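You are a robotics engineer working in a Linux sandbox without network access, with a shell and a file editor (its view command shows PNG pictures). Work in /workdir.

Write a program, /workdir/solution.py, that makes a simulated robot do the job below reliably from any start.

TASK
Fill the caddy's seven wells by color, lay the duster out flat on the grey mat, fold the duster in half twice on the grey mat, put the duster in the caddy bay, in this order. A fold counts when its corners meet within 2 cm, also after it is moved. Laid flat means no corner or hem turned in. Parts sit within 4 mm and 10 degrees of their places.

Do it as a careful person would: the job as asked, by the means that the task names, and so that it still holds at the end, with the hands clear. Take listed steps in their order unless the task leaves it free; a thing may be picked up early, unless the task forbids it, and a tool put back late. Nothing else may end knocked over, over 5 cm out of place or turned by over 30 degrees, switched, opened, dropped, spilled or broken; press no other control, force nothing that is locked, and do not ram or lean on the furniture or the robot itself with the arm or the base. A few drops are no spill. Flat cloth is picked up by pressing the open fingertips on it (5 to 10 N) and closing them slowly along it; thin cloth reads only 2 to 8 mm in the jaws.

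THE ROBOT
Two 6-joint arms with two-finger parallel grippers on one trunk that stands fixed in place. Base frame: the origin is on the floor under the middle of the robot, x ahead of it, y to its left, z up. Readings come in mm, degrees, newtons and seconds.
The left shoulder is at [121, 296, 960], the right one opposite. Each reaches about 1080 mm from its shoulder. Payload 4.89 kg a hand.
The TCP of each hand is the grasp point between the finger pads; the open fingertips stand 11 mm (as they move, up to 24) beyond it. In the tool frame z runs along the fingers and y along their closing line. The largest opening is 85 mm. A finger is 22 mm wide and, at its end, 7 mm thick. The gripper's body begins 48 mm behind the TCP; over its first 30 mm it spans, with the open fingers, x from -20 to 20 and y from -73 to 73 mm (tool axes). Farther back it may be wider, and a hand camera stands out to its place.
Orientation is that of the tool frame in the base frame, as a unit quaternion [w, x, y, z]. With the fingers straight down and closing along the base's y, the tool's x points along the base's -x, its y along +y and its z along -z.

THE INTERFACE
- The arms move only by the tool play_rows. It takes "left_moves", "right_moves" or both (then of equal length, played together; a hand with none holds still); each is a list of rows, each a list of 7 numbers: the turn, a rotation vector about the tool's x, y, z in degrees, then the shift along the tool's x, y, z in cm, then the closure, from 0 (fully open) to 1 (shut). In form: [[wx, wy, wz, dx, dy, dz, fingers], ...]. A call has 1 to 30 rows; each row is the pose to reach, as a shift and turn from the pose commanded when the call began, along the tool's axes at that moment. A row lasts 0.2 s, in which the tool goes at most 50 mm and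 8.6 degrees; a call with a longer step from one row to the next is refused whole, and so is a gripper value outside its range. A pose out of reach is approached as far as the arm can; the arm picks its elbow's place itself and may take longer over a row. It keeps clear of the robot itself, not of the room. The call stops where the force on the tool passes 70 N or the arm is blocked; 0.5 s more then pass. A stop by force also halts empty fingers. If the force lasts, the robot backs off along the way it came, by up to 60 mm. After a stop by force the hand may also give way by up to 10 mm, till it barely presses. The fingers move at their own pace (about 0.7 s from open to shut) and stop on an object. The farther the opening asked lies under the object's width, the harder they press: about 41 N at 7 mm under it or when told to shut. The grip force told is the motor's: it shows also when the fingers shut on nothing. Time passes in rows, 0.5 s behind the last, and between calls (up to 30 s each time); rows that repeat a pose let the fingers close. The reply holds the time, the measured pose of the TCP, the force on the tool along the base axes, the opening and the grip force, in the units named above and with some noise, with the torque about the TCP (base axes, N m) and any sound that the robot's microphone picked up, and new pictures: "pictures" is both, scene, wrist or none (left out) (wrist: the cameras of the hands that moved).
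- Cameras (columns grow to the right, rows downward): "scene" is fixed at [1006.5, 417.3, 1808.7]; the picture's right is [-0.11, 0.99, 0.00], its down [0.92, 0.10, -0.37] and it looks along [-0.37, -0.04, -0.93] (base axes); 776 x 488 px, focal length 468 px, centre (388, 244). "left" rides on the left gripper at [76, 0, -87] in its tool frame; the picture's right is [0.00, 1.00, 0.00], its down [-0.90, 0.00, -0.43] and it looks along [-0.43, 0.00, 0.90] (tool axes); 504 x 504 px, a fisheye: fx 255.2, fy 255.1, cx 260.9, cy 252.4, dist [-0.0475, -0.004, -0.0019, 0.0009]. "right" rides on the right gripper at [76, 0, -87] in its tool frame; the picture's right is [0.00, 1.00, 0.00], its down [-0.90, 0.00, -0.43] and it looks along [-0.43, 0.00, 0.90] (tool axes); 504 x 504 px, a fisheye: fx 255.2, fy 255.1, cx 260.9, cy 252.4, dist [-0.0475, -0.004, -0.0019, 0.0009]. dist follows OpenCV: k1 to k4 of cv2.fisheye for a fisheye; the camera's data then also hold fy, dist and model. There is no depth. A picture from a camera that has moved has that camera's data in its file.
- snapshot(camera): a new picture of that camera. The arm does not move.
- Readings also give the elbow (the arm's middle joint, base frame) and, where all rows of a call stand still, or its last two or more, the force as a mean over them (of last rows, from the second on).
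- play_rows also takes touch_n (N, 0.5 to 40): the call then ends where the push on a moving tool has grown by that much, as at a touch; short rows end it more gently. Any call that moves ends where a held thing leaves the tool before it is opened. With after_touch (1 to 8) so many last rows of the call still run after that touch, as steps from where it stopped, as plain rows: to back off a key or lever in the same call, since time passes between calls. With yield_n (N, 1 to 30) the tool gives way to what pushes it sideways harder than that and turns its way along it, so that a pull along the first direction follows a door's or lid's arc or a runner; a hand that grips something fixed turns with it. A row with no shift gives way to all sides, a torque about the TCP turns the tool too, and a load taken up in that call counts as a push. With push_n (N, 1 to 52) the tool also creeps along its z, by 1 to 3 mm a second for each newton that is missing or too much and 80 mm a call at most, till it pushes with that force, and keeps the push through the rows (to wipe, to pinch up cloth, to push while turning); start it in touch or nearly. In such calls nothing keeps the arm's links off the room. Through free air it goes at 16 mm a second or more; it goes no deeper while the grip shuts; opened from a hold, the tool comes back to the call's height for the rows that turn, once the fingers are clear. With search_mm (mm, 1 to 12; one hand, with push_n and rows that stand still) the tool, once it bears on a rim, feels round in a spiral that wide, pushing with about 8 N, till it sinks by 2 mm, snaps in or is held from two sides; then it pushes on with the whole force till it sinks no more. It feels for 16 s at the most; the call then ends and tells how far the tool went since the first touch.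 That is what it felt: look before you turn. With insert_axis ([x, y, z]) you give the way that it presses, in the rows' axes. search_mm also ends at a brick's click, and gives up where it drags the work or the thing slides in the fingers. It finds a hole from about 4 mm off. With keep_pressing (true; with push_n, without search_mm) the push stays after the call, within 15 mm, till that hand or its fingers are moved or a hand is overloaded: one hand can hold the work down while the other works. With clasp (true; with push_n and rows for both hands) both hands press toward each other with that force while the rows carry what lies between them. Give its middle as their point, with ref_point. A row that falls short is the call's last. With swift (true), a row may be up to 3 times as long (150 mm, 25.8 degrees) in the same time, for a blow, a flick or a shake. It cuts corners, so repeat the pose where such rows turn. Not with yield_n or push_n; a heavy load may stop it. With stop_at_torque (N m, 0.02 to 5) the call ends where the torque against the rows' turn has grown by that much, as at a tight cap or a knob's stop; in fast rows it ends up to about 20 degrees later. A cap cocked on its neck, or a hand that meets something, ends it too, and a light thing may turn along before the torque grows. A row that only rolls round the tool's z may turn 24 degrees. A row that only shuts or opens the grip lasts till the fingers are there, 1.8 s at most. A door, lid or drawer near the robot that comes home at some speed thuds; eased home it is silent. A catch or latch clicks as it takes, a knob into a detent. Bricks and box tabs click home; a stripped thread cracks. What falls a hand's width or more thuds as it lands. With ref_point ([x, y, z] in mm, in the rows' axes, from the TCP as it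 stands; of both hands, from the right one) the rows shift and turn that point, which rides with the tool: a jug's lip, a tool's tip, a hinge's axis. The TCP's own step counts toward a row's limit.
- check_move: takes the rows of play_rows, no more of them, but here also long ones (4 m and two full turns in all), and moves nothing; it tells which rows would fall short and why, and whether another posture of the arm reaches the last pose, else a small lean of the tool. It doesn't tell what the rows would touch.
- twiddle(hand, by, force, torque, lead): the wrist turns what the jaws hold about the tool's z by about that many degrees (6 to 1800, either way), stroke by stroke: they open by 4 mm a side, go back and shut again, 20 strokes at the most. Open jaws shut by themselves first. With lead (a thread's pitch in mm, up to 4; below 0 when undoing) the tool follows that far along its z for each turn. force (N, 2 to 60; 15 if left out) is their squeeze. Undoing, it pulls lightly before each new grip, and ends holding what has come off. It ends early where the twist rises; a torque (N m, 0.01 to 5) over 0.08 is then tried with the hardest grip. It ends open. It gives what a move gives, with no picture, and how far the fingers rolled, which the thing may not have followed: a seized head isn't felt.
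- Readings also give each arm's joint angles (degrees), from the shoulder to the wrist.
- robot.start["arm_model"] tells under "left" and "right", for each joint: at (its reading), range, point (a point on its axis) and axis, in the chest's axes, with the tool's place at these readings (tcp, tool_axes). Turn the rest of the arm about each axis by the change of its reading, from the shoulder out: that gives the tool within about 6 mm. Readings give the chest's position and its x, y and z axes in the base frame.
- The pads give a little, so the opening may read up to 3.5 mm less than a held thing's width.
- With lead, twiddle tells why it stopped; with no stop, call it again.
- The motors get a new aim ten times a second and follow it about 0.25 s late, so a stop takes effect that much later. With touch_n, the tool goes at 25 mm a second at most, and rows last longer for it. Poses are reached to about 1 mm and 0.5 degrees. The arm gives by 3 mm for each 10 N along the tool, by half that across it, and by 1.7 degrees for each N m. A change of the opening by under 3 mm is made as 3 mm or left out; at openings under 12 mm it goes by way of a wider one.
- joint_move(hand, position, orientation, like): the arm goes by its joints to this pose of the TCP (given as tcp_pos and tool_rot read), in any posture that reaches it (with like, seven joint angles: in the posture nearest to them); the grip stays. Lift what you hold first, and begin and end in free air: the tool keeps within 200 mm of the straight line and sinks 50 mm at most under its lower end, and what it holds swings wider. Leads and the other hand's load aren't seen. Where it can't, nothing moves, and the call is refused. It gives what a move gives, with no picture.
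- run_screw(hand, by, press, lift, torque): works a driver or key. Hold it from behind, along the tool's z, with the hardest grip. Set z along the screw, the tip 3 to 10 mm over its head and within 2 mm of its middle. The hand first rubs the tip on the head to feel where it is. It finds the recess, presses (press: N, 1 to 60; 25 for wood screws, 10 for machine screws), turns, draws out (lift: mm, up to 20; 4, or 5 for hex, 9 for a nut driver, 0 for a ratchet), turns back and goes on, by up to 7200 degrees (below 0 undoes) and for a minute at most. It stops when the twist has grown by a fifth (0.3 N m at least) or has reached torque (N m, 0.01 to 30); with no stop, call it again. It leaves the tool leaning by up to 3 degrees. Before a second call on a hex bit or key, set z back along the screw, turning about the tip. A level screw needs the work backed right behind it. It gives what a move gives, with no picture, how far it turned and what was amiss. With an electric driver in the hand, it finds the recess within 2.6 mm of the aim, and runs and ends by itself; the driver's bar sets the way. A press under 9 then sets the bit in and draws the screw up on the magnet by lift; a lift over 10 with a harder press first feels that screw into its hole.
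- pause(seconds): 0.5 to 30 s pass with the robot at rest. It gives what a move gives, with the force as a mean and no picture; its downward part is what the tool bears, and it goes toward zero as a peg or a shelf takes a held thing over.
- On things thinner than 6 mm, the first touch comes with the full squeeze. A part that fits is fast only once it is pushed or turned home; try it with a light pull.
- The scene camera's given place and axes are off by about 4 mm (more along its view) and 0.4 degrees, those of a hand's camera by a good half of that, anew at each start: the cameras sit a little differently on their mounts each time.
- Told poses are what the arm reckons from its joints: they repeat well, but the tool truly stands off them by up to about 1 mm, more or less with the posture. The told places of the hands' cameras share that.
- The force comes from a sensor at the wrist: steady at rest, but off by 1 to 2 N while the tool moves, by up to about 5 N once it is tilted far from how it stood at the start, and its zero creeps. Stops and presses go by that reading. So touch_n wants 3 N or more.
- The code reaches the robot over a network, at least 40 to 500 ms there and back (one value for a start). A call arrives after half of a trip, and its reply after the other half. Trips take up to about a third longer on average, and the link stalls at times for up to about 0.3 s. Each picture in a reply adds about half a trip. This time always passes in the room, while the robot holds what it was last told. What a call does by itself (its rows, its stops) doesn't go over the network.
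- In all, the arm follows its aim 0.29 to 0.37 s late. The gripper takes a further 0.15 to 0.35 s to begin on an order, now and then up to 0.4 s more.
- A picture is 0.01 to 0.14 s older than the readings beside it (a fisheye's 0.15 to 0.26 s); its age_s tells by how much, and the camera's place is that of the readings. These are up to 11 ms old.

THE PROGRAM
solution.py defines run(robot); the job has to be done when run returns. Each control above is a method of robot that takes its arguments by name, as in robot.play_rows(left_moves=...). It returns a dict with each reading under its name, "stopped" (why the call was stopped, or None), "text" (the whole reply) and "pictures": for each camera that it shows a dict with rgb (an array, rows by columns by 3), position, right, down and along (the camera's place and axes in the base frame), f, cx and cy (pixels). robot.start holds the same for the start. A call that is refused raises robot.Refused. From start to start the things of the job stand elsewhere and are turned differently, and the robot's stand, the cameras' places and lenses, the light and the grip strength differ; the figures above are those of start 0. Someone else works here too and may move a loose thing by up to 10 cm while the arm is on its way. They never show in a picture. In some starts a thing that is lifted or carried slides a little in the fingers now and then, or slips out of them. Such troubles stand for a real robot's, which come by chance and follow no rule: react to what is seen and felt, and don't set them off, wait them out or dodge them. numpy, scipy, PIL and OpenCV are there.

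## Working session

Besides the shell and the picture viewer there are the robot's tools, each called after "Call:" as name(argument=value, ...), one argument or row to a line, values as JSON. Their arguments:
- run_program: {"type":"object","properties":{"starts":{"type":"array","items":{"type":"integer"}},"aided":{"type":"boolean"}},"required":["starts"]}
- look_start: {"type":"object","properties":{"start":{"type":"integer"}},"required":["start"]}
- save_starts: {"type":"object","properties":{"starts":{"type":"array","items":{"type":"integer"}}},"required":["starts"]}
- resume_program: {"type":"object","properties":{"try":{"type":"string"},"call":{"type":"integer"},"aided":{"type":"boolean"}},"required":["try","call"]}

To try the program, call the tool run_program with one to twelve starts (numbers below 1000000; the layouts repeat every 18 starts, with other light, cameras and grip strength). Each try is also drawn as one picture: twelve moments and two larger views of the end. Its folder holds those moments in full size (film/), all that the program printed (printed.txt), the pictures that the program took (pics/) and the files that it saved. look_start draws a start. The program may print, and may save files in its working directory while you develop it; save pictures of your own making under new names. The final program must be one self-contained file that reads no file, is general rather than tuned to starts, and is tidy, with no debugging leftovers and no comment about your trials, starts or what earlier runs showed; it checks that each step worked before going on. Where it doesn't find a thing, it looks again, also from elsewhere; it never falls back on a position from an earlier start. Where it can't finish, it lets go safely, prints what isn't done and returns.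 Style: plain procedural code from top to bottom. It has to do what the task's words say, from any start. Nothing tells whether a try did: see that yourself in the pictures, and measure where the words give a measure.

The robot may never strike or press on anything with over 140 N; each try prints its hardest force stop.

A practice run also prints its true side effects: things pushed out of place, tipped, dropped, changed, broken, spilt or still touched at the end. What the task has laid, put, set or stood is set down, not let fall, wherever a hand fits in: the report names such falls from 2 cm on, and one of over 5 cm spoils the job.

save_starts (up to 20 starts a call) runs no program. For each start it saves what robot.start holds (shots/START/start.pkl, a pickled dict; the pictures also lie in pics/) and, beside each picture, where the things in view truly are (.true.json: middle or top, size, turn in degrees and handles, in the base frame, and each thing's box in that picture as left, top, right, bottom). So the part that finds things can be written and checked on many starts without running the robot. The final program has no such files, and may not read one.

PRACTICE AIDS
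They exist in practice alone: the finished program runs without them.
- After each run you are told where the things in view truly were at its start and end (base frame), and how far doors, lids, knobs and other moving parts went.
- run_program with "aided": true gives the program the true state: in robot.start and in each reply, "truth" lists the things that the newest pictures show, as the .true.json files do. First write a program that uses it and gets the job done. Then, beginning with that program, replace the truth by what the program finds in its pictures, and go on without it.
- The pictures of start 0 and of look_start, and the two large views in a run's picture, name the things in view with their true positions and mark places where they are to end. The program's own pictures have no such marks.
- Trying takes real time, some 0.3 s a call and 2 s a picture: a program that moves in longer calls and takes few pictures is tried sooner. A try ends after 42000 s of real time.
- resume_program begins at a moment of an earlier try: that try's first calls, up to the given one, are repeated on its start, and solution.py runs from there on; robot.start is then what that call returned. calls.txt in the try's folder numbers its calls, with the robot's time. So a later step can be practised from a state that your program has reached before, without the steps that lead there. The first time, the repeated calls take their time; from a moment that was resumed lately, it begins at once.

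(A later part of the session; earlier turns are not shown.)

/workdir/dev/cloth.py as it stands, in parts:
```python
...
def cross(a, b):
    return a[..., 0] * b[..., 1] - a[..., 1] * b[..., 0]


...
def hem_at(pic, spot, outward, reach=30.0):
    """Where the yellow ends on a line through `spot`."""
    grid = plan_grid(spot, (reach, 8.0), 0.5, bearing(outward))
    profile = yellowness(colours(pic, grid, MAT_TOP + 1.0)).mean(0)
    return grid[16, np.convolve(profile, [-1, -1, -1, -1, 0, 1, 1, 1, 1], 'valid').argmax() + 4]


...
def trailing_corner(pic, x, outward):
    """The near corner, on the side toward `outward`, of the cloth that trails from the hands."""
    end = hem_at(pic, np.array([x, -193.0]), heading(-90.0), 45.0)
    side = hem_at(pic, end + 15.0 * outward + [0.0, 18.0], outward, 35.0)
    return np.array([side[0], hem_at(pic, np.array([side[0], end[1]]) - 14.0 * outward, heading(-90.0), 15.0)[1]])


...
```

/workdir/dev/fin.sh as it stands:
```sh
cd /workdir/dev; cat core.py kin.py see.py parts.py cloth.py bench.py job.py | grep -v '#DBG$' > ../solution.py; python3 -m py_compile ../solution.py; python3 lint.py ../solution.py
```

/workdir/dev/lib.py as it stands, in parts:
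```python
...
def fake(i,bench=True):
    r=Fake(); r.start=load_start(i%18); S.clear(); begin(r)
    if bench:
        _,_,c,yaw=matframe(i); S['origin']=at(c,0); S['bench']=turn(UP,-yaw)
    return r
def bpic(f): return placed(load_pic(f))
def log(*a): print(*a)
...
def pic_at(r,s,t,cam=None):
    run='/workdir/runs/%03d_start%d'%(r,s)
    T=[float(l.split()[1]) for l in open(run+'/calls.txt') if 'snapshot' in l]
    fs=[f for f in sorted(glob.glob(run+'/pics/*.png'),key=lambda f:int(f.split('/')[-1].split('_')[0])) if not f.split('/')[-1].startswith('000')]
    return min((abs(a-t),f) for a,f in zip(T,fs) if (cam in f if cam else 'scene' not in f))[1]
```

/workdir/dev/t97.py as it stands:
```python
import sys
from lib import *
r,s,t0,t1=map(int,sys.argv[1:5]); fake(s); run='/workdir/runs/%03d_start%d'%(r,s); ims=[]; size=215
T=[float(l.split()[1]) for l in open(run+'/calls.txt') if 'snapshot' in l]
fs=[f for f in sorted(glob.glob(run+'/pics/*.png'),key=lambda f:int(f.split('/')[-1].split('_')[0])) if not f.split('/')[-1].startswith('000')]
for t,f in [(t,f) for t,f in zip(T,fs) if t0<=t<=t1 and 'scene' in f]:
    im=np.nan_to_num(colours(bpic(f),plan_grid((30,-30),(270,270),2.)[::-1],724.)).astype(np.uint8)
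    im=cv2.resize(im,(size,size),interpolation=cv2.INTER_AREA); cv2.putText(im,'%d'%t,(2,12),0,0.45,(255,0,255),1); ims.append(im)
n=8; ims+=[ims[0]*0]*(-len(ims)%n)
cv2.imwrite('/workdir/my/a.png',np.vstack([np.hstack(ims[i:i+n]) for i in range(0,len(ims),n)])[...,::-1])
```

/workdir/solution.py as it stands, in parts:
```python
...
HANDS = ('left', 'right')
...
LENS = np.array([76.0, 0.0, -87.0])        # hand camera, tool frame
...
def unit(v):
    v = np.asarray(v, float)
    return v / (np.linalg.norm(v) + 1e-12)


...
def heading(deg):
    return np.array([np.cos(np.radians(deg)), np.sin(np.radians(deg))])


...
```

View /workdir/my/a.png

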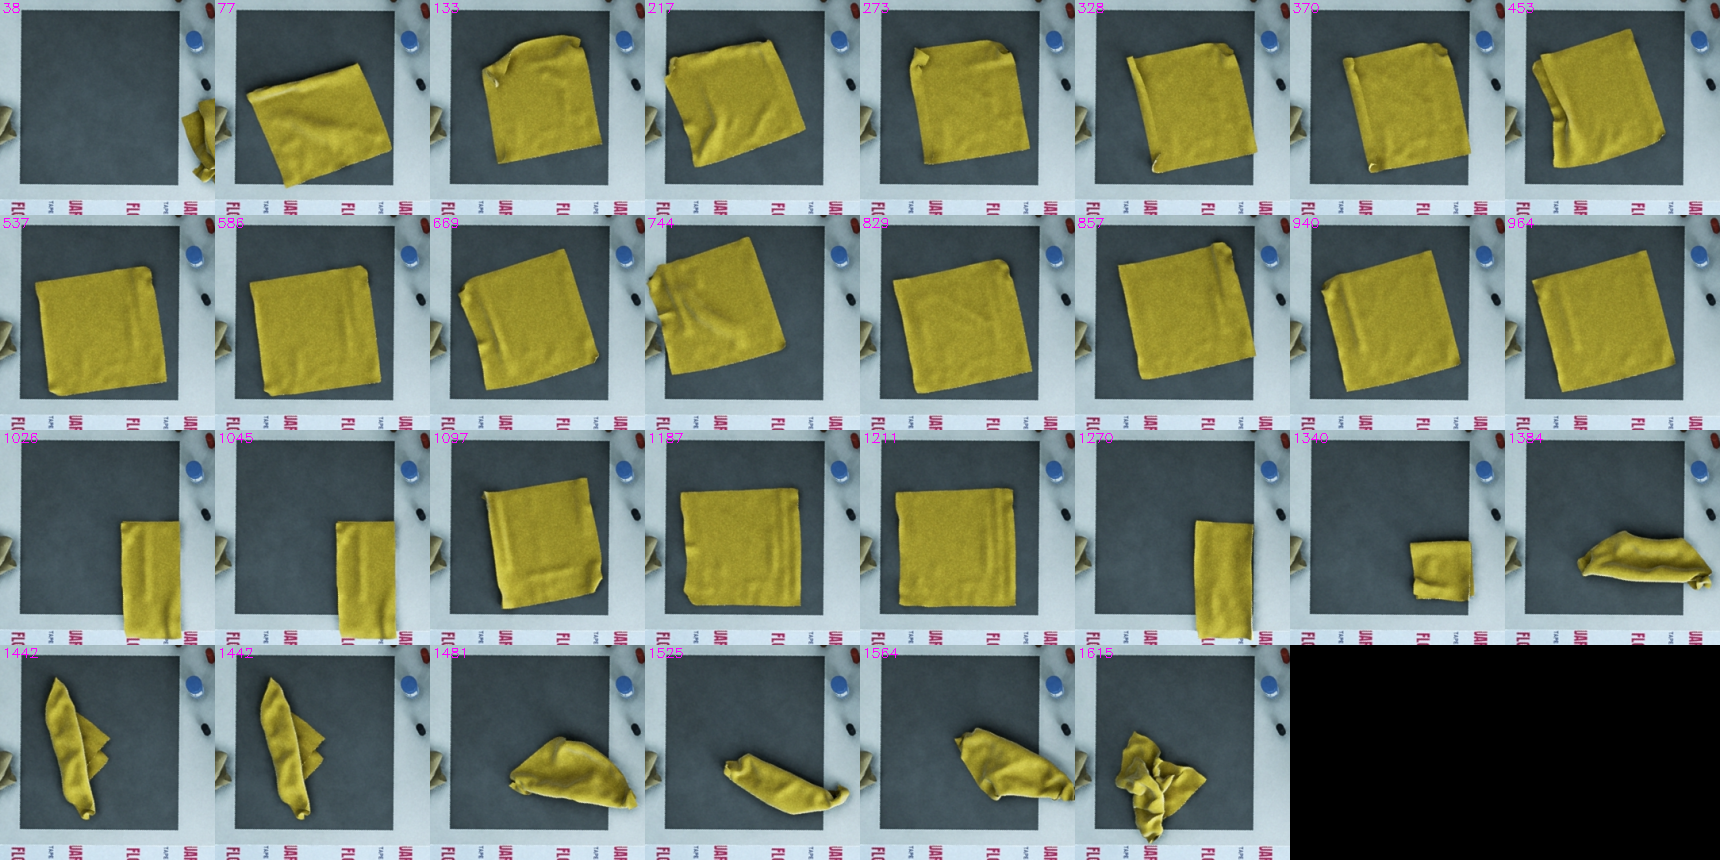

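```bash
cd /workdir/dev; cat > ed22.py <<'E'
s=open('cloth.py').read()
def rep(a,b):
    global s
    assert s.count(a)==1,(s.count(a),a); s=s.replace(a,b)
rep("end = hem_at(pic, np.array([x, -193.0]), heading(-90.0), 45.0)","end = hem_at(pic, [x, -193.0] - 20.0 * outward, heading(-90.0), 45.0)")
rep("side = hem_at(pic, end + 15.0 * outward + [0.0, 18.0], outward, 35.0)","side = hem_at(pic, end + 35.0 * outward + [0.0, 18.0], outward, 35.0)")
open('cloth.py','w').write(s)
E
python3 ed22.py; cat > t98.py <<'E'
from lib import *
for r in (163,167):
  for f in sorted(glob.glob('/workdir/runs/%d_start2*/log.txt'%r)):
    s=int(f.split('start')[1].split('/')[0]); L=open(f).read().split('\n'); fake(s)
    for i,l in enumerate(L):
        if 'trailing' in l:
            t=int(l.split()[0]); o=[]
            for hand,yaw in zip(HANDS,(180.,0.)):
                p=bpic(pic_at(r,s,t,hand)); y=p['right']; z=unit(0.9026*p['along']-0.4305*p['down']); R=np.column_stack([np.cross(y,z),y,z]); tip=p['position']-R@LENS+23.5*z
                o.append(trailing_corner(p,tip[0],heading(yaw)))
            print(r,s,(np.array(o)-eval(l.split('trailing')[1])).round(0).tolist())
E
python3 t98.py; sh fin.sh; cp ../solution.py final_2.txt; diff final_1.txt final_2.txt
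```

```text
163 246 [[-0.0, 0.0], [2.0, -4.0]]
163 247 [[-4.0, -5.0], [-4.0, 0.0]]
163 248 [[2.0, 1.0], [3.0, -2.0]]
163 249 [[2.0, -0.0], [3.0, -2.0]]
163 250 [[-2.0, 1.0], [-1.0, 1.0]]
163 251 [[-2.0, -4.0], [-1.0, -0.0]]
163 252 [[-3.0, -8.0], [-1.0, 2.0]]
163 253 [[0.0, 2.0], [1.0, -2.0]]
163 254 [[-5.0, -4.0], [-3.0, -0.0]]
163 255 [[1.0, -1.0], [4.0, -4.0]]
163 255 [[1.0, -2.0], [3.0, -4.0]]
163 256 [[-3.0, -1.0], [-2.0, 2.0]]
163 257 [[-1.0, 0.0], [0.0, 0.0]]
167 261 [[-1.0, -1.0], [-1.0, 0.0]]
167 270 [[1.0, 0.0], [0.0, -1.0]]
167 271 [[1.0, -3.0], [0.0, 0.0]]
167 271 [[-0.0, -3.0], [0.0, 0.0]]
167 271 [[1.0, -3.0], [1.0, 0.0]]
167 272 [[1.0, 0.0], [1.0, 0.0]]
167 273 [[-3.0, -0.0], [-2.0, -0.0]]
167 274 [[2.0, -2.0], [1.0, 2.0]]
167 275 [[2.0, -42.0], [-1.0, -1.0]]
167 276 [[1.0, -2.0], [1.0, -2.0]]
167 276 [[0.0, -2.0], [1.0, -2.0]]
167 277 [[0.0, -1.0], [1.0, -1.0]]
167 278 [[3.0, -2.0], [3.0, 2.0]]
167 279 [[-0.0, -0.0], [-1.0, 2.0]]
unused []
arity play 134
arity play 1073
1778 lines, longest 145
462c462
< def matches(tones, k, allowance):
---
> def matches(tones, k, allowance, ruled_out=()):
464c464
<     gaps = [label_gap(tones, j) if well[0] == WELLS[k][0] else np.inf for j, well in enumerate(WELLS)]
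---
>     gaps = [label_gap(tones, j) if well[0] == WELLS[k][0] and j not in ruled_out else np.inf for j, well in enumerate(WELLS)]
550,551c550,552
< def see_part(pic, k, xy):
<     """Part k from close above: its place and, if it lies on its side, its bearing. None if it isn't there."""
---
> def see_part(pic, k, xy, seated=()):
>     """Part k from close above: its place and, if it lies on its side, its bearing. None if it isn't there.
>     One that stands on the bench is none of the seated ones, however much shade makes it look like them."""
557c558,559
<     stands = clear > 0.55 and abs(size - radius + 0.4) < 1.3 and matches(top_tones(pic, middle, top, radius), k, 0.05)
---
>     stands = (clear > 0.55 and abs(size - radius + 0.4) < 1.3
>               and matches(top_tones(pic, middle, top, radius), k, 0.05, () if over_caddy(middle) else seated))
715c717
< def stand_up(hand, k, xy, yaw, top_end, others):
---
> def stand_up(hand, k, xy, yaw, fell_from, others):
717c719
<     radius = WELLS[k][0]
---
>     radius, top_end = WELLS[k][0], np.sign(heading(yaw) @ (xy - fell_from) + 1e-6)
749a752,765
> def draw_nearer(hand, radius, xy):
>     """Takes a part at the end of the arm's reach with the very fingertips and sets it down nearer; tells its place, or None."""
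>     grip = lambda spot, yaw: (holding_pose(spot, TABLE + PART_HEIGHT[radius], reach_rot(yaw, 57.0)), reach_rot(yaw, 57.0))
>     free, yaw = max((margin(hand, *grip(xy, a)), a) for a in range(0, 180, 3))
>     spot, back = xy + np.clip(free + 3.0, -12.0, 0.0) * heading(yaw), -60.0 * heading(yaw)
>     p, R = grip(spot, yaw)
>     travel(hand, p + at(back, LIFT + 20.0), R)
>     move(hand, (p + LIFT * UP, R))
>     if not pick_part(hand, radius, spot, R):
>         return None
>     set_down(hand, *grip(spot + back, yaw), 2 * radius + 16.0)
>     return xy + back
> 
> 
796c812
<         seen = see_part(look(hand), k, expected)
---
>         seen = see_part(look(hand), k, expected, set(range(len(WELLS))) - wanted)
801c817
<         if lying is None:
---
>         if lying is None and posture(hand, holding_pose(xy, TABLE + PART_HEIGHT[radius], R), R)[0] > 2.0:
808c824
<             stood = stand_up(hand, k, xy, lying, np.sign(heading(lying) @ (xy - fell_from.get(k, xy)) + 1e-6), others)
---
>             stood = draw_nearer(hand, radius, xy) if lying is None else stand_up(hand, k, xy, lying, fell_from.get(k, xy), others)
1549,1550c1565,1566
<     end = hem_at(pic, np.array([x, -193.0]), heading(-90.0), 45.0)
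<     side = hem_at(pic, end + 15.0 * outward + [0.0, 18.0], outward, 35.0)
---
>     end = hem_at(pic, [x, -193.0] - 20.0 * outward, heading(-90.0), 45.0)
>     side = hem_at(pic, end + 35.0 * outward + [0.0, 18.0], outward, 35.0)
1555,1556c1571,1574
<     """Lays the held end of the duster on the one that trails under it; False where that one, seen from below now, isn't even."""
<     together(face_leg(xs, -108.0, 80.0, 15.0), ({}, 3), speed=100.0)
---
>     """Lays the held end of the duster on the one that trails under it and lets go.
>     False where that one, seen from below now, isn't even, or where a layer ends too far beyond it."""
>     halfway = face_leg(xs, -108.0, 80.0, 15.0)
>     together(halfway, ({}, 3), speed=100.0)
1561c1579,1582
<     return late() or not edge_inside(pics[0], corners[0], MAT_TOP + 3.0)
---
>     slip_out()
>     together(halfway, ({}, 3))
>     beyond = corners[0, 1] - trailing_corner(snap('left'), xs[0], heading(180.0))[1]
>     return late() or (beyond < 20.0 and not edge_inside(pics[0], corners[0], MAT_TOP + 3.0))
1576,1577c1597,1598
<     even = True
<     if take_overhang(xs):
---
>     gripped = take_overhang(xs)
>     if gripped:
1582,1586c1603,1605
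<         even = has_cloth(HANDS)
<         if even:
<             even = bring_end_back(xs + aside, sides + aside)
<         else:
<             together(face_leg(xs + aside, *way[-1]), face_leg(xs + aside, 32.0, 15.0, 45.0), speed=140.0)
---
>         if has_cloth(HANDS):
>             return bring_end_back(xs + aside, sides + aside)
>         together(face_leg(xs + aside, *way[-1]), face_leg(xs + aside, 32.0, 15.0, 45.0), speed=140.0)
1588c1607
<     return even
---
>     return not gripped
```

Call:
run_program(
  starts=[280,281,282,283,284,285,286,287,288,289,290,291],
)

```text
start 280: the program ran to its end; ended at 797 s after 335 calls; force stops 0; side effects: none; picture: runs/168_start280/film.png
truly, at the start (base frame, mm): paint pot middle [1065.0, -381.0, 746.0], turned 90.0 degrees; paint pot middle [1067.0, -164.0, 746.0], turned -118.0 degrees; paint pot middle [944.0, -281.0, 746.0], turned -90.0 degrees; wax stick middle [845.0, -281.0, 745.0], turned -37.0 degrees; wax stick middle [864.0, -209.0, 745.0], turned -16.0 degrees; wax stick middle [821.0, -357.0, 745.0], turned 4.0 degrees; wax stick middle [968.0, -348.0, 745.0], turned -57.0 degrees; duster middle [652.0, -273.0, 734.0], its own corners [[615.0, -212.0, 721.0], [559.0, -262.0, 720.0], [769.0, -301.0, 721.0], [726.0, -175.0, 721.0]], 34% lying open; grey mat top [798.0, 25.0, 722.0], turned -90.0 degrees; caddy bay top [686.0, -483.0, 726.0], turned -90.0 degrees; touch-up caddy middle [748.0, -483.0, 738.0], turned -90.0 degrees
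truly, at the end (base frame, mm): paint pot middle [881.0, -415.0, 752.0], turned 73.0 degrees; paint pot middle [880.0, -484.0, 752.0], turned -161.0 degrees; paint pot middle [880.0, -551.0, 752.0], turned -108.0 degrees; wax stick middle [816.0, -407.0, 751.0], turned -49.0 degrees; wax stick middle [817.0, -457.0, 751.0], turned -28.0 degrees; wax stick middle [816.0, -508.0, 751.0], turned -9.0 degrees; wax stick middle [816.0, -557.0, 751.0], turned -75.0 degrees; duster middle [684.0, -478.0, 729.0], its own corners [[748.0, -407.0, 728.0], [753.0, -405.0, 727.0], [756.0, -404.0, 728.0], [749.0, -407.0, 727.0]], 26% lying open; grey mat top [798.0, 25.0, 722.0], turned -90.0 degrees; caddy bay top [686.0, -483.0, 726.0], turned -90.0 degrees; touch-up caddy middle [748.0, -483.0, 738.0], turned -90.0 degrees

start 281: the program ran to its end; ended at 570 s after 278 calls; force stops 0; side effects: none; picture: runs/168_start281/film.png
truly, at the start (base frame, mm): paint pot middle [878.0, 428.0, 746.0], turned -40.0 degrees; paint pot middle [924.0, 493.0, 746.0], turned 109.0 degrees; paint pot middle [976.0, 416.0, 746.0], turned 28.0 degrees; wax stick middle [830.0, 451.0, 745.0], turned 123.0 degrees; wax stick middle [1029.0, 340.0, 745.0], turned 178.0 degrees; wax stick middle [796.0, 419.0, 745.0], turned 172.0 degrees; wax stick middle [864.0, 327.0, 745.0], turned -44.0 degrees; duster middle [693.0, 249.0, 733.0], its own corners [[626.0, 272.0, 721.0], [609.0, 181.0, 721.0], [793.0, 318.0, 722.0], [709.0, 378.0, 722.0]], 37% lying open; grey mat top [582.0, 547.0, 722.0], turned -45.0 degrees; caddy bay top [862.0, 108.0, 726.0], turned -45.0 degrees
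truly, at the end (base frame, mm): paint pot middle [951.0, 294.0, 752.0], turned -52.0 degrees; paint pot middle [999.0, 246.0, 752.0], turned 91.0 degrees; paint pot middle [1047.0, 198.0, 752.0], turned 22.0 degrees; wax stick middle [901.0, 254.0, 751.0], turned 112.0 degrees; wax stick middle [936.0, 218.0, 751.0], turned 172.0 degrees; wax stick middle [972.0, 183.0, 751.0], turned 161.0 degrees; wax stick middle [1007.0, 148.0, 751.0], turned -62.0 degrees; duster middle [859.0, 110.0, 729.0], its own corners [[859.0, 213.0, 728.0], [845.0, 200.0, 731.0], [864.0, 210.0, 728.0], [864.0, 210.0, 727.0]], 25% lying open; grey mat top [582.0, 547.0, 722.0], turned -45.0 degrees; caddy bay top [862.0, 108.0, 726.0], turned -45.0 degrees; folded work shorts middle [71.0, 1007.0, 744.0], turned -44.0 degrees; folded work shorts middle [63.0, 1006.0, 728.0], turned -46.0 degrees; work shorts middle [310.0, 776.0, 746.0], its own corners (two of the hem, then the upper outer ends) [[384.0, 811.0, 721.0], [265.0, 680.0, 721.0], [314.0, 787.0, 741.0], [342.0, 773.0, 748.0]], the middle of its top edge [389.0, 798.0, 744.0], 21% lying open

start 282: the program ran to its end; ended at 4018 s after 1610 calls; force stops 0; side effects: none; picture: runs/168_start282/film.png
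truly, at the start (base frame, mm): paint pot middle [1041.0, -430.0, 746.0], turned -14.0 degrees; paint pot middle [968.0, -416.0, 746.0], turned 100.0 degrees; paint pot middle [967.0, -336.0, 746.0], turned -107.0 degrees; wax stick middle [985.0, -276.0, 745.0], turned -5.0 degrees; wax stick middle [842.0, -351.0, 745.0], turned -118.0 degrees; wax stick middle [900.0, -352.0, 745.0], turned 67.0 degrees; wax stick middle [842.0, -272.0, 745.0], turned -175.0 degrees; duster middle [660.0, -335.0, 734.0], its own corners [[606.0, -266.0, 721.0], [552.0, -324.0, 721.0], [778.0, -352.0, 722.0], [774.0, -263.0, 722.0]], 36% lying open; grey mat top [798.0, -25.0, 722.0], turned -90.0 degrees; caddy bay top [686.0, -533.0, 726.0], turned -90.0 degrees; touch-up caddy middle [748.0, -533.0, 738.0], turned -90.0 degrees; work shorts middle [768.0, 330.0, 746.0], its own corners (two of the hem, then the upper outer ends) [[845.0, 302.0, 721.0], [668.0, 294.0, 721.0], [779.0, 334.0, 741.0], [789.0, 305.0, 748.0]], the middle of its top edge [840.0, 289.0, 744.0], 21% lying open
truly, at the end (base frame, mm): paint pot middle [879.0, -464.0, 752.0], turned -14.0 degrees; paint pot middle [878.0, -531.0, 752.0], turned 96.0 degrees; paint pot middle [879.0, -599.0, 752.0], turned -125.0 degrees; wax stick middle [815.0, -457.0, 751.0], turned -21.0 degrees; wax stick middle [816.0, -507.0, 751.0], turned -130.0 degrees; wax stick middle [816.0, -557.0, 751.0], turned 49.0 degrees; wax stick middle [816.0, -606.0, 751.0], turned 160.0 degrees; duster middle [688.0, -528.0, 729.0], its own corners [[752.0, -454.0, 728.0], [754.0, -459.0, 728.0], [759.0, -455.0, 734.0], [757.0, -455.0, 728.0]], 26% lying open; grey mat top [798.0, -25.0, 722.0], turned -90.0 degrees; caddy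 bay top [686.0, -533.0, 726.0], turned -90.0 degrees; touch-up caddy middle [748.0, -532.0, 738.0], turned -90.0 degrees

start 283: the program ran to its end; ended at 526 s after 260 calls; force stops 0; side effects: none; picture: runs/168_start283/film.png
truly, at the start (base frame, mm): paint pot middle [918.0, 485.0, 746.0], turned 63.0 degrees; paint pot middle [1021.0, 385.0, 746.0], turned 161.0 degrees; paint pot middle [913.0, 379.0, 746.0], turned 136.0 degrees; wax stick middle [815.0, 363.0, 745.0], turned -50.0 degrees; wax stick middle [863.0, 449.0, 745.0], turned 92.0 degrees; wax stick middle [769.0, 385.0, 745.0], turned -51.0 degrees; wax stick middle [809.0, 424.0, 745.0], turned -178.0 degrees; duster middle [693.0, 235.0, 735.0], its own corners [[622.0, 258.0, 721.0], [614.0, 168.0, 720.0], [805.0, 282.0, 722.0], [725.0, 358.0, 722.0]], 35% lying open; grey mat top [582.0, 547.0, 722.0], turned -45.0 degrees; caddy bay top [862.0, 108.0, 726.0], turned -45.0 degrees
truly, at the end (base frame, mm): paint pot middle [952.0, 292.0, 752.0], turned 51.0 degrees; paint pot middle [999.0, 245.0, 752.0], turned 149.0 degrees; paint pot middle [1048.0, 196.0, 752.0], turned 130.0 degrees; wax stick middle [901.0, 252.0, 751.0], turned -56.0 degrees; wax stick middle [936.0, 217.0, 751.0], turned 73.0 degrees; wax stick middle [972.0, 181.0, 751.0], turned -69.0 degrees; wax stick middle [1007.0, 146.0, 751.0], turned 158.0 degrees; duster middle [865.0, 109.0, 729.0], its own corners [[861.0, 206.0, 728.0], [863.0, 208.0, 736.0], [872.0, 208.0, 727.0], [868.0, 205.0, 727.0]], 26% lying open; grey mat top [582.0, 547.0, 722.0], turned -45.0 degrees; caddy bay top [862.0, 108.0, 726.0], turned -45.0 degrees; folded work shorts middle [71.0, 1007.0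, 744.0], turned -44.0 degrees; folded work shorts middle [63.0, 1006.0, 728.0], turned -46.0 degrees; work shorts middle [310.0, 776.0, 746.0], its own corners (two of the hem, then the upper outer ends) [[384.0, 811.0, 721.0], [265.0, 680.0, 721.0], [314.0, 787.0, 741.0], [342.0, 773.0, 748.0]], the middle of its top edge [389.0, 798.0, 744.0], 21% lying open

start 284: the program ran to its end; ended at 1295 s after 562 calls; force stops 0; side effects: none; picture: runs/168_start284/film.png
truly, at the start (base frame, mm): paint pot middle [988.0, -287.0, 746.0], turned 8.0 degrees; paint pot middle [1055.0, -306.0, 746.0], turned -9.0 degrees; paint pot middle [923.0, -250.0, 746.0], turned -110.0 degrees; wax stick middle [827.0, -295.0, 745.0], turned -34.0 degrees; wax stick middle [942.0, -407.0, 745.0], turned 156.0 degrees; wax stick middle [900.0, -335.0, 745.0], turned -41.0 degrees; wax stick middle [866.0, -264.0, 745.0], turned -91.0 degrees; duster middle [675.0, -315.0, 734.0], its own corners [[666.0, -255.0, 721.0], [585.0, -308.0, 720.0], [796.0, -339.0, 721.0], [762.0, -219.0, 725.0]], 34% lying open; grey mat top [798.0, -25.0, 722.0], turned -90.0 degrees; caddy bay top [686.0, -533.0, 726.0], turned -90.0 degrees; work shorts middle [768.0, 330.0, 746.0], its own corners (two of the hem, then the upper outer ends) [[845.0, 302.0, 721.0], [668.0, 294.0, 721.0], [779.0, 334.0, 741.0], [789.0, 305.0, 748.0]], the middle of its top edge [840.0, 289.0, 744.0], 21% lying open
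truly, at the end (base frame, mm): paint pot middle [880.0, -464.0, 752.0], turned -4.0 degrees; paint pot middle [880.0, -532.0, 752.0], turned -33.0 degrees; wax stick middle [816.0, -458.0, 751.0], turned -43.0 degrees; wax stick middle [817.0, -508.0, 751.0], turned 151.0 degrees; wax stick middle [816.0, -558.0, 751.0], turned -58.0 degrees; wax stick middle [817.0, -608.0, 751.0], turned -116.0 degrees; duster middle [684.0, -532.0, 730.0], its own corners [[744.0, -458.0, 727.0], [748.0, -456.0, 728.0], [754.0, -461.0, 734.0], [748.0, -461.0, 727.0]], 26% lying open; grey mat top [798.0, -25.0, 722.0], turned -90.0 degrees; caddy bay top [686.0, -533.0, 726.0], turned -90.0 degrees; touch-up caddy middle [748.0, -533.0, 738.0], turned -90.0 degrees

start 285: the program ran to its end; ended at 629 s after 312 calls; force stops 0; side effects: none; picture: runs/168_start285/film.png
truly, at the start (base frame, mm): paint pot middle [890.0, -378.0, 746.0], turned -28.0 degrees; paint pot middle [978.0, -368.0, 746.0], turned 137.0 degrees; paint pot middle [961.0, -300.0, 746.0], turned 168.0 degrees; wax stick middle [1068.0, -219.0, 745.0], turned 138.0 degrees; wax stick middle [936.0, -242.0, 745.0], turned -168.0 degrees; wax stick middle [1013.0, -471.0, 745.0], turned -151.0 degrees; wax stick middle [836.0, -300.0, 745.0], turned -41.0 degrees; duster middle [681.0, -345.0, 735.0], its own corners [[651.0, -284.0, 721.0], [570.0, -345.0, 721.0], [791.0, -365.0, 721.0], [773.0, -251.0, 722.0]], 35% lying open; grey mat top [798.0, -25.0, 722.0], turned -90.0 degrees; caddy bay top [686.0, -533.0, 726.0], turned -90.0 degrees; touch-up caddy middle [748.0, -533.0, 738.0], turned -90.0 degrees
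truly, at the end (base frame, mm): paint pot middle [879.0, -465.0, 752.0], turned -28.0 degrees; paint pot middle [879.0, -533.0, 752.0], turned 126.0 degrees; paint pot middle [879.0, -600.0, 752.0], turned 150.0 degrees; wax stick middle [815.0, -458.0, 751.0], turned 132.0 degrees; wax stick middle [814.0, -508.0, 751.0], turned 173.0 degrees; wax stick middle [815.0, -558.0, 751.0], turned -163.0 degrees; wax stick middle [815.0, -608.0, 751.0], turned -59.0 degrees; duster middle [685.0, -533.0, 729.0], its own corners [[762.0, -475.0, 727.0], [760.0, -472.0, 727.0], [760.0, -465.0, 727.0], [761.0, -467.0, 731.0]], 25% lying open; grey mat top [798.0, -25.0, 722.0], turned -90.0 degrees; caddy bay top [685.0, -533.0, 726.0], turned -90.0 degrees; touch-up caddy middle [747.0, -533.0, 738.0], turned -90.0 degrees

start 286: the program ran to its end; ended at 973 s after 424 calls; force stops 0; side effects: none; picture: runs/168_start286/film.png
truly, at the start (base frame, mm): paint pot middle [891.0, -264.0, 746.0], turned 147.0 degrees; paint pot middle [972.0, -308.0, 746.0], turned -97.0 degrees; paint pot middle [1021.0, -219.0, 746.0], turned 138.0 degrees; wax stick middle [950.0, -381.0, 745.0], turned -38.0 degrees; wax stick middle [960.0, -441.0, 745.0], turned 1.0 degrees; wax stick middle [875.0, -202.0, 745.0], turned -125.0 degrees; wax stick middle [955.0, -223.0, 745.0], turned -73.0 degrees; duster middle [698.0, -271.0, 735.0], its own corners [[681.0, -230.0, 721.0], [599.0, -257.0, 721.0], [819.0, -298.0, 721.0], [796.0, -195.0, 721.0]], 33% lying open; grey mat top [798.0, 25.0, 722.0], turned -90.0 degrees; caddy bay top [686.0, -483.0, 726.0], turned -90.0 degrees; touch-up caddy middle [748.0, -483.0, 738.0], turned -90.0 degrees
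truly, at the end (base frame, mm): paint pot middle [880.0, -414.0, 752.0], turned 135.0 degrees; paint pot middle [881.0, -482.0, 752.0], turned -109.0 degrees; paint pot middle [881.0, -551.0, 752.0], turned 119.0 degrees; wax stick middle [817.0, -408.0, 751.0], turned -44.0 degrees; wax stick middle [817.0, -457.0, 751.0], turned 0.0 degrees; wax stick middle [816.0, -507.0, 751.0], turned -150.0 degrees; wax stick middle [817.0, -558.0, 751.0], turned -97.0 degrees; duster middle [686.0, -480.0, 729.0], its own corners [[760.0, -413.0, 727.0], [757.0, -409.0, 729.0], [758.0, -410.0, 729.0], [754.0, -412.0, 728.0]], 26% lying open; grey mat top [798.0, 25.0, 722.0], turned -90.0 degrees; caddy bay top [686.0, -483.0, 726.0], turned -90.0 degrees; touch-up caddy middle [748.0, -483.0, 738.0], turned -90.0 degrees

start 287: the program ran to its end; ended at 5812 s after 2081 calls; force stops 1, the hardest at 81 N; side effects: none; picture: runs/168_start287/film.png
truly, at the start (base frame, mm): paint pot middle [833.0, 389.0, 746.0], turned -99.0 degrees; paint pot middle [912.0, 368.0, 746.0], turned 2.0 degrees; paint pot middle [917.0, 500.0, 746.0], turned -123.0 degrees; wax stick middle [863.0, 464.0, 745.0], turned -153.0 degrees; wax stick middle [904.0, 440.0, 745.0], turned -104.0 degrees; wax stick middle [1037.0, 457.0, 745.0], turned 47.0 degrees; wax stick middle [991.0, 475.0, 745.0], turned 53.0 degrees; duster middle [696.0, 246.0, 734.0], its own corners [[641.0, 277.0, 721.0], [607.0, 188.0, 721.0], [794.0, 305.0, 722.0], [713.0, 374.0, 722.0]], 35% lying open; grey mat top [582.0, 547.0, 722.0], turned -45.0 degrees; caddy bay top [862.0, 108.0, 726.0], turned -45.0 degrees
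truly, at the end (base frame, mm): paint pot middle [951.0, 294.0, 752.0], turned -105.0 degrees; paint pot middle [999.0, 245.0, 752.0], turned -9.0 degrees; paint pot middle [1048.0, 197.0, 752.0], turned -136.0 degrees; wax stick middle [901.0, 253.0, 751.0], turned -164.0 degrees; wax stick middle [937.0, 218.0, 751.0], turned -122.0 degrees; wax stick middle [972.0, 182.0, 751.0], turned 30.0 degrees; wax stick middle [1007.0, 148.0, 751.0], turned 30.0 degrees; duster middle [860.0, 109.0, 729.0], its own corners [[858.0, 207.0, 734.0], [856.0, 201.0, 739.0], [870.0, 207.0, 727.0], [865.0, 206.0, 728.0]], 26% lying open; grey mat top [582.0, 547.0, 722.0], turned -45.0 degrees; caddy bay top [862.0, 108.0, 726.0], turned -45.0 degrees; folded work shorts middle [71.0, 1007.0, 744.0], turned -44.0 degrees; folded work shorts middle [63.0, 1006.0, 728.0], turned -46.0 degrees; work shorts middle [310.0, 776.0, 746.0], its own corners (two of the hem, then the upper outer ends) [[384.0, 811.0, 721.0], [265.0, 680.0, 721.0], [314.0, 787.0, 741.0], [342.0, 773.0, 748.0]], the middle of its top edge [389.0, 798.0, 744.0], 21% lying open
Perhaps not done: the folded duster's corners may not meet

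start 288: the program ran to its end; ended at 709 s after 342 calls; force stops 0; side effects: none; picture: runs/168_start288/film.png
truly, at the start (base frame, mm): paint pot middle [902.0, 544.0, 746.0], turned -174.0 degrees; paint pot middle [1018.0, 430.0, 746.0], turned 88.0 degrees; paint pot middle [834.0, 450.0, 746.0], turned -53.0 degrees; wax stick middle [976.0, 555.0, 745.0], turned -111.0 degrees; wax stick middle [899.0, 426.0, 745.0], turned 79.0 degrees; wax stick middle [957.0, 597.0, 745.0], turned 116.0 degrees; wax stick middle [907.0, 341.0, 745.0], turned 9.0 degrees; duster middle [750.0, 270.0, 736.0], its own corners [[678.0, 295.0, 721.0], [650.0, 208.0, 721.0], [849.0, 327.0, 722.0], [785.0, 398.0, 722.0]], 35% lying open; grey mat top [582.0, 547.0, 722.0], turned -45.0 degrees; caddy bay top [862.0, 108.0, 726.0], turned -45.0 degrees; work shorts middle [310.0, 776.0, 746.0], its own corners (two of the hem, then the upper outer ends) [[384.0, 811.0, 721.0], [265.0, 680.0, 721.0], [314.0, 787.0, 741.0], [342.0, 773.0, 748.0]], the middle of its top edge [389.0, 798.0, 744.0], 21% lying open
truly, at the end (base frame, mm): paint pot middle [951.0, 294.0, 752.0], turned 15.0 degrees; paint pot middle [999.0, 245.0, 752.0], turned 76.0 degrees; paint pot middle [1048.0, 197.0, 752.0], turned -64.0 degrees; wax stick middle [900.0, 253.0, 751.0], turned -141.0 degrees; wax stick middle [936.0, 219.0, 751.0], turned 61.0 degrees; wax stick middle [971.0, 183.0, 751.0], turned 81.0 degrees; wax stick middle [1007.0, 147.0, 751.0], turned -8.0 degrees; duster middle [866.0, 108.0, 729.0], its own corners [[868.0, 206.0, 728.0], [868.0, 208.0, 732.0], [872.0, 206.0, 727.0], [868.0, 204.0, 727.0]], 25% lying open; grey mat top [582.0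, 547.0, 722.0], turned -45.0 degrees; caddy bay top [862.0, 108.0, 726.0], turned -45.0 degrees; folded work shorts middle [71.0, 1007.0, 744.0], turned -44.0 degrees; folded work shorts middle [63.0, 1006.0, 728.0], turned -46.0 degrees; work shorts middle [310.0, 776.0, 746.0], its own corners (two of the hem, then the upper outer ends) [[384.0, 811.0, 721.0], [265.0, 680.0, 721.0], [314.0, 787.0, 741.0], [342.0, 773.0, 748.0]], the middle of its top edge [389.0, 798.0, 744.0], 21% lying open

start 289: the program ran to its end; ended at 969 s after 382 calls; force stops 0; side effects: none; picture: runs/168_start289/film.png
truly, at the start (base frame, mm): paint pot middle [1038.0, -258.0, 746.0], turned 143.0 degrees; paint pot middle [924.0, -332.0, 746.0], turned -59.0 degrees; paint pot middle [851.0, -309.0, 746.0], turned 107.0 degrees; wax stick middle [900.0, -214.0, 745.0], turned -147.0 degrees; wax stick middle [949.0, -224.0, 745.0], turned -159.0 degrees; wax stick middle [1002.0, -322.0, 745.0], turned 23.0 degrees; wax stick middle [954.0, -394.0, 745.0], turned -109.0 degrees; duster middle [661.0, -273.0, 737.0], its own corners [[633.0, -238.0, 721.0], [553.0, -273.0, 721.0], [793.0, -291.0, 721.0], [759.0, -189.0, 722.0]], 32% lying open; grey mat top [798.0, 25.0, 722.0], turned -90.0 degrees; caddy bay top [686.0, -483.0, 726.0], turned -90.0 degrees; touch-up caddy middle [748.0, -483.0, 738.0], turned -90.0 degrees
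truly, at the end (base frame, mm): paint pot middle [881.0, -415.0, 752.0], turned 125.0 degrees; paint pot middle [881.0, -482.0, 752.0], turned -70.0 degrees; paint pot middle [880.0, -550.0, 752.0], turned 96.0 degrees; wax stick middle [817.0, -408.0, 751.0], turned -159.0 degrees; wax stick middle [816.0, -457.0, 751.0], turned -170.0 degrees; wax stick middle [817.0, -508.0, 751.0], turned 11.0 degrees; wax stick middle [817.0, -558.0, 751.0], turned -121.0 degrees; duster middle [686.0, -483.0, 729.0], its own corners [[759.0, -411.0, 733.0], [752.0, -415.0, 727.0], [749.0, -411.0, 728.0], [759.0, -412.0, 731.0]], 26% lying open; grey mat top [798.0, 25.0, 722.0], turned -90.0 degrees; caddy bay top [686.0, -483.0, 726.0], turned -90.0 degrees; touch-up caddy middle [748.0, -483.0, 738.0], turned -90.0 degrees

start 290: the program ran to its end; ended at 533 s after 248 calls; force stops 0; side effects: none; picture: runs/168_start290/film.png
truly, at the start (base frame, mm): paint pot middle [976.0, 505.0, 746.0], turned -54.0 degrees; paint pot middle [882.0, 413.0, 746.0], turned -129.0 degrees; paint pot middle [1037.0, 422.0, 746.0], turned 6.0 degrees; wax stick middle [801.0, 396.0, 745.0], turned -110.0 degrees; wax stick middle [822.0, 462.0, 745.0], turned 156.0 degrees; wax stick middle [890.0, 506.0, 745.0], turned -163.0 degrees; wax stick middle [864.0, 334.0, 745.0], turned 62.0 degrees; duster middle [702.0, 249.0, 734.0], its own corners [[645.0, 282.0, 721.0], [618.0, 176.0, 721.0], [809.0, 311.0, 722.0], [704.0, 382.0, 722.0]], 36% lying open; grey mat top [582.0, 547.0, 722.0], turned -45.0 degrees; caddy bay top [862.0, 108.0, 726.0], turned -45.0 degrees; touch-up caddy middle [906.0, 152.0, 738.0], turned -45.0 degrees; work shorts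 middle [310.0, 776.0, 746.0], its own corners (two of the hem, then the upper outer ends) [[384.0, 811.0, 721.0], [265.0, 680.0, 721.0], [314.0, 787.0, 741.0], [342.0, 773.0, 748.0]], the middle of its top edge [389.0, 799.0, 744.0], 21% lying open
truly, at the end (base frame, mm): paint pot middle [951.0, 294.0, 752.0], turned -72.0 degrees; paint pot middle [999.0, 246.0, 752.0], turned -141.0 degrees; paint pot middle [1046.0, 198.0, 752.0], turned 0.0 degrees; wax stick middle [901.0, 254.0, 751.0], turned -122.0 degrees; wax stick middle [936.0, 218.0, 751.0], turned 138.0 degrees; wax stick middle [971.0, 183.0, 751.0], turned 173.0 degrees; wax stick middle [1007.0, 147.0, 751.0], turned 50.0 degrees; duster middle [861.0, 113.0, 729.0], its own corners [[860.0, 212.0, 727.0], [860.0, 212.0, 729.0], [870.0, 213.0, 727.0], [866.0, 209.0, 728.0]], 26% lying open; grey mat top [582.0, 547.0, 722.0], turned -45.0 degrees; caddy bay top [862.0, 108.0, 726.0], turned -45.0 degrees; folded work shorts middle [71.0, 1007.0, 744.0], turned -44.0 degrees; folded work shorts middle [63.0, 1006.0, 728.0], turned -46.0 degrees; work shorts middle [310.0, 776.0, 746.0], its own corners (two of the hem, then the upper outer ends) [[384.0, 811.0, 721.0], [265.0, 680.0, 721.0], [314.0, 787.0, 741.0], [342.0, 773.0, 748.0]], the middle of its top edge [389.0, 799.0, 744.0], 21% lying open

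start 291: the program ran to its end; ended at 545 s after 252 calls; force stops 0; side effects: none; picture: runs/168_start291/film.png
truly, at the start (base frame, mm): paint pot middle [931.0, -250.0, 746.0], turned -151.0 degrees; paint pot middle [926.0, -326.0, 746.0], turned 73.0 degrees; paint pot middle [1018.0, -253.0, 746.0], turned 13.0 degrees; wax stick middle [869.0, -264.0, 745.0], turned -116.0 degrees; wax stick middle [827.0, -264.0, 745.0], turned -18.0 degrees; wax stick middle [1026.0, -364.0, 745.0], turned 45.0 degrees; wax stick middle [830.0, -346.0, 745.0], turned -105.0 degrees; duster middle [654.0, -272.0, 735.0], its own corners [[638.0, -208.0, 721.0], [556.0, -257.0, 721.0], [773.0, -309.0, 721.0], [727.0, -180.0, 722.0]], 32% lying open; grey mat top [798.0, 25.0, 722.0], turned -90.0 degrees; caddy bay top [686.0, -483.0, 726.0], turned -90.0 degrees; touch-up caddy middle [748.0, -483.0, 738.0], turned -90.0 degrees
truly, at the end (base frame, mm): paint pot middle [880.0, -416.0, 752.0], turned -164.0 degrees; paint pot middle [880.0, -484.0, 752.0], turned 61.0 degrees; paint pot middle [881.0, -552.0, 752.0], turned -11.0 degrees; wax stick middle [816.0, -409.0, 751.0], turned -128.0 degrees; wax stick middle [816.0, -459.0, 751.0], turned -36.0 degrees; wax stick middle [815.0, -508.0, 751.0], turned 32.0 degrees; wax stick middle [816.0, -559.0, 751.0], turned -123.0 degrees; duster middle [684.0, -481.0, 729.0], its own corners [[745.0, -409.0, 728.0], [753.0, -409.0, 729.0], [755.0, -409.0, 733.0], [750.0, -410.0, 727.0]], 26% lying open; grey mat top [798.0, 25.0, 722.0], turned -90.0 degrees; caddy bay top [686.0, -483.0, 726.0], turned -90.0 degrees; touch-up caddy middle [748.0, -483.0, 738.0], turned -90.0 degrees
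```

```bash
cd /workdir/dev; cmp ../solution.py final_2.txt && echo same; cat > t99.py <<'E'
import sys
from lib import *
r,s=map(int,sys.argv[1:3]); fake(s); run='/workdir/runs/%03d_start%d'%(r,s)
T=[float(l.split()[1]) for l in open(run+'/calls.txt') if 'snapshot' in l]
fs=[f for f in sorted(glob.glob(run+'/pics/*.png'),key=lambda f:int(f.split('/')[-1].split('_')[0])) if not f.split('/')[-1].startswith('000')]
print(len(T),len(fs))
E
python3 t99.py 168 282; python3 t99.py 168 287; sed -i 's/size=215/size=int(sys.argv[5]) if len(sys.argv)>5 else 215/; s/^n=8;/n=1750\/\/size;/' t97.py; python3 t97.py 168 282 150 4100 145
```

```text
same
218 218
247 247
```

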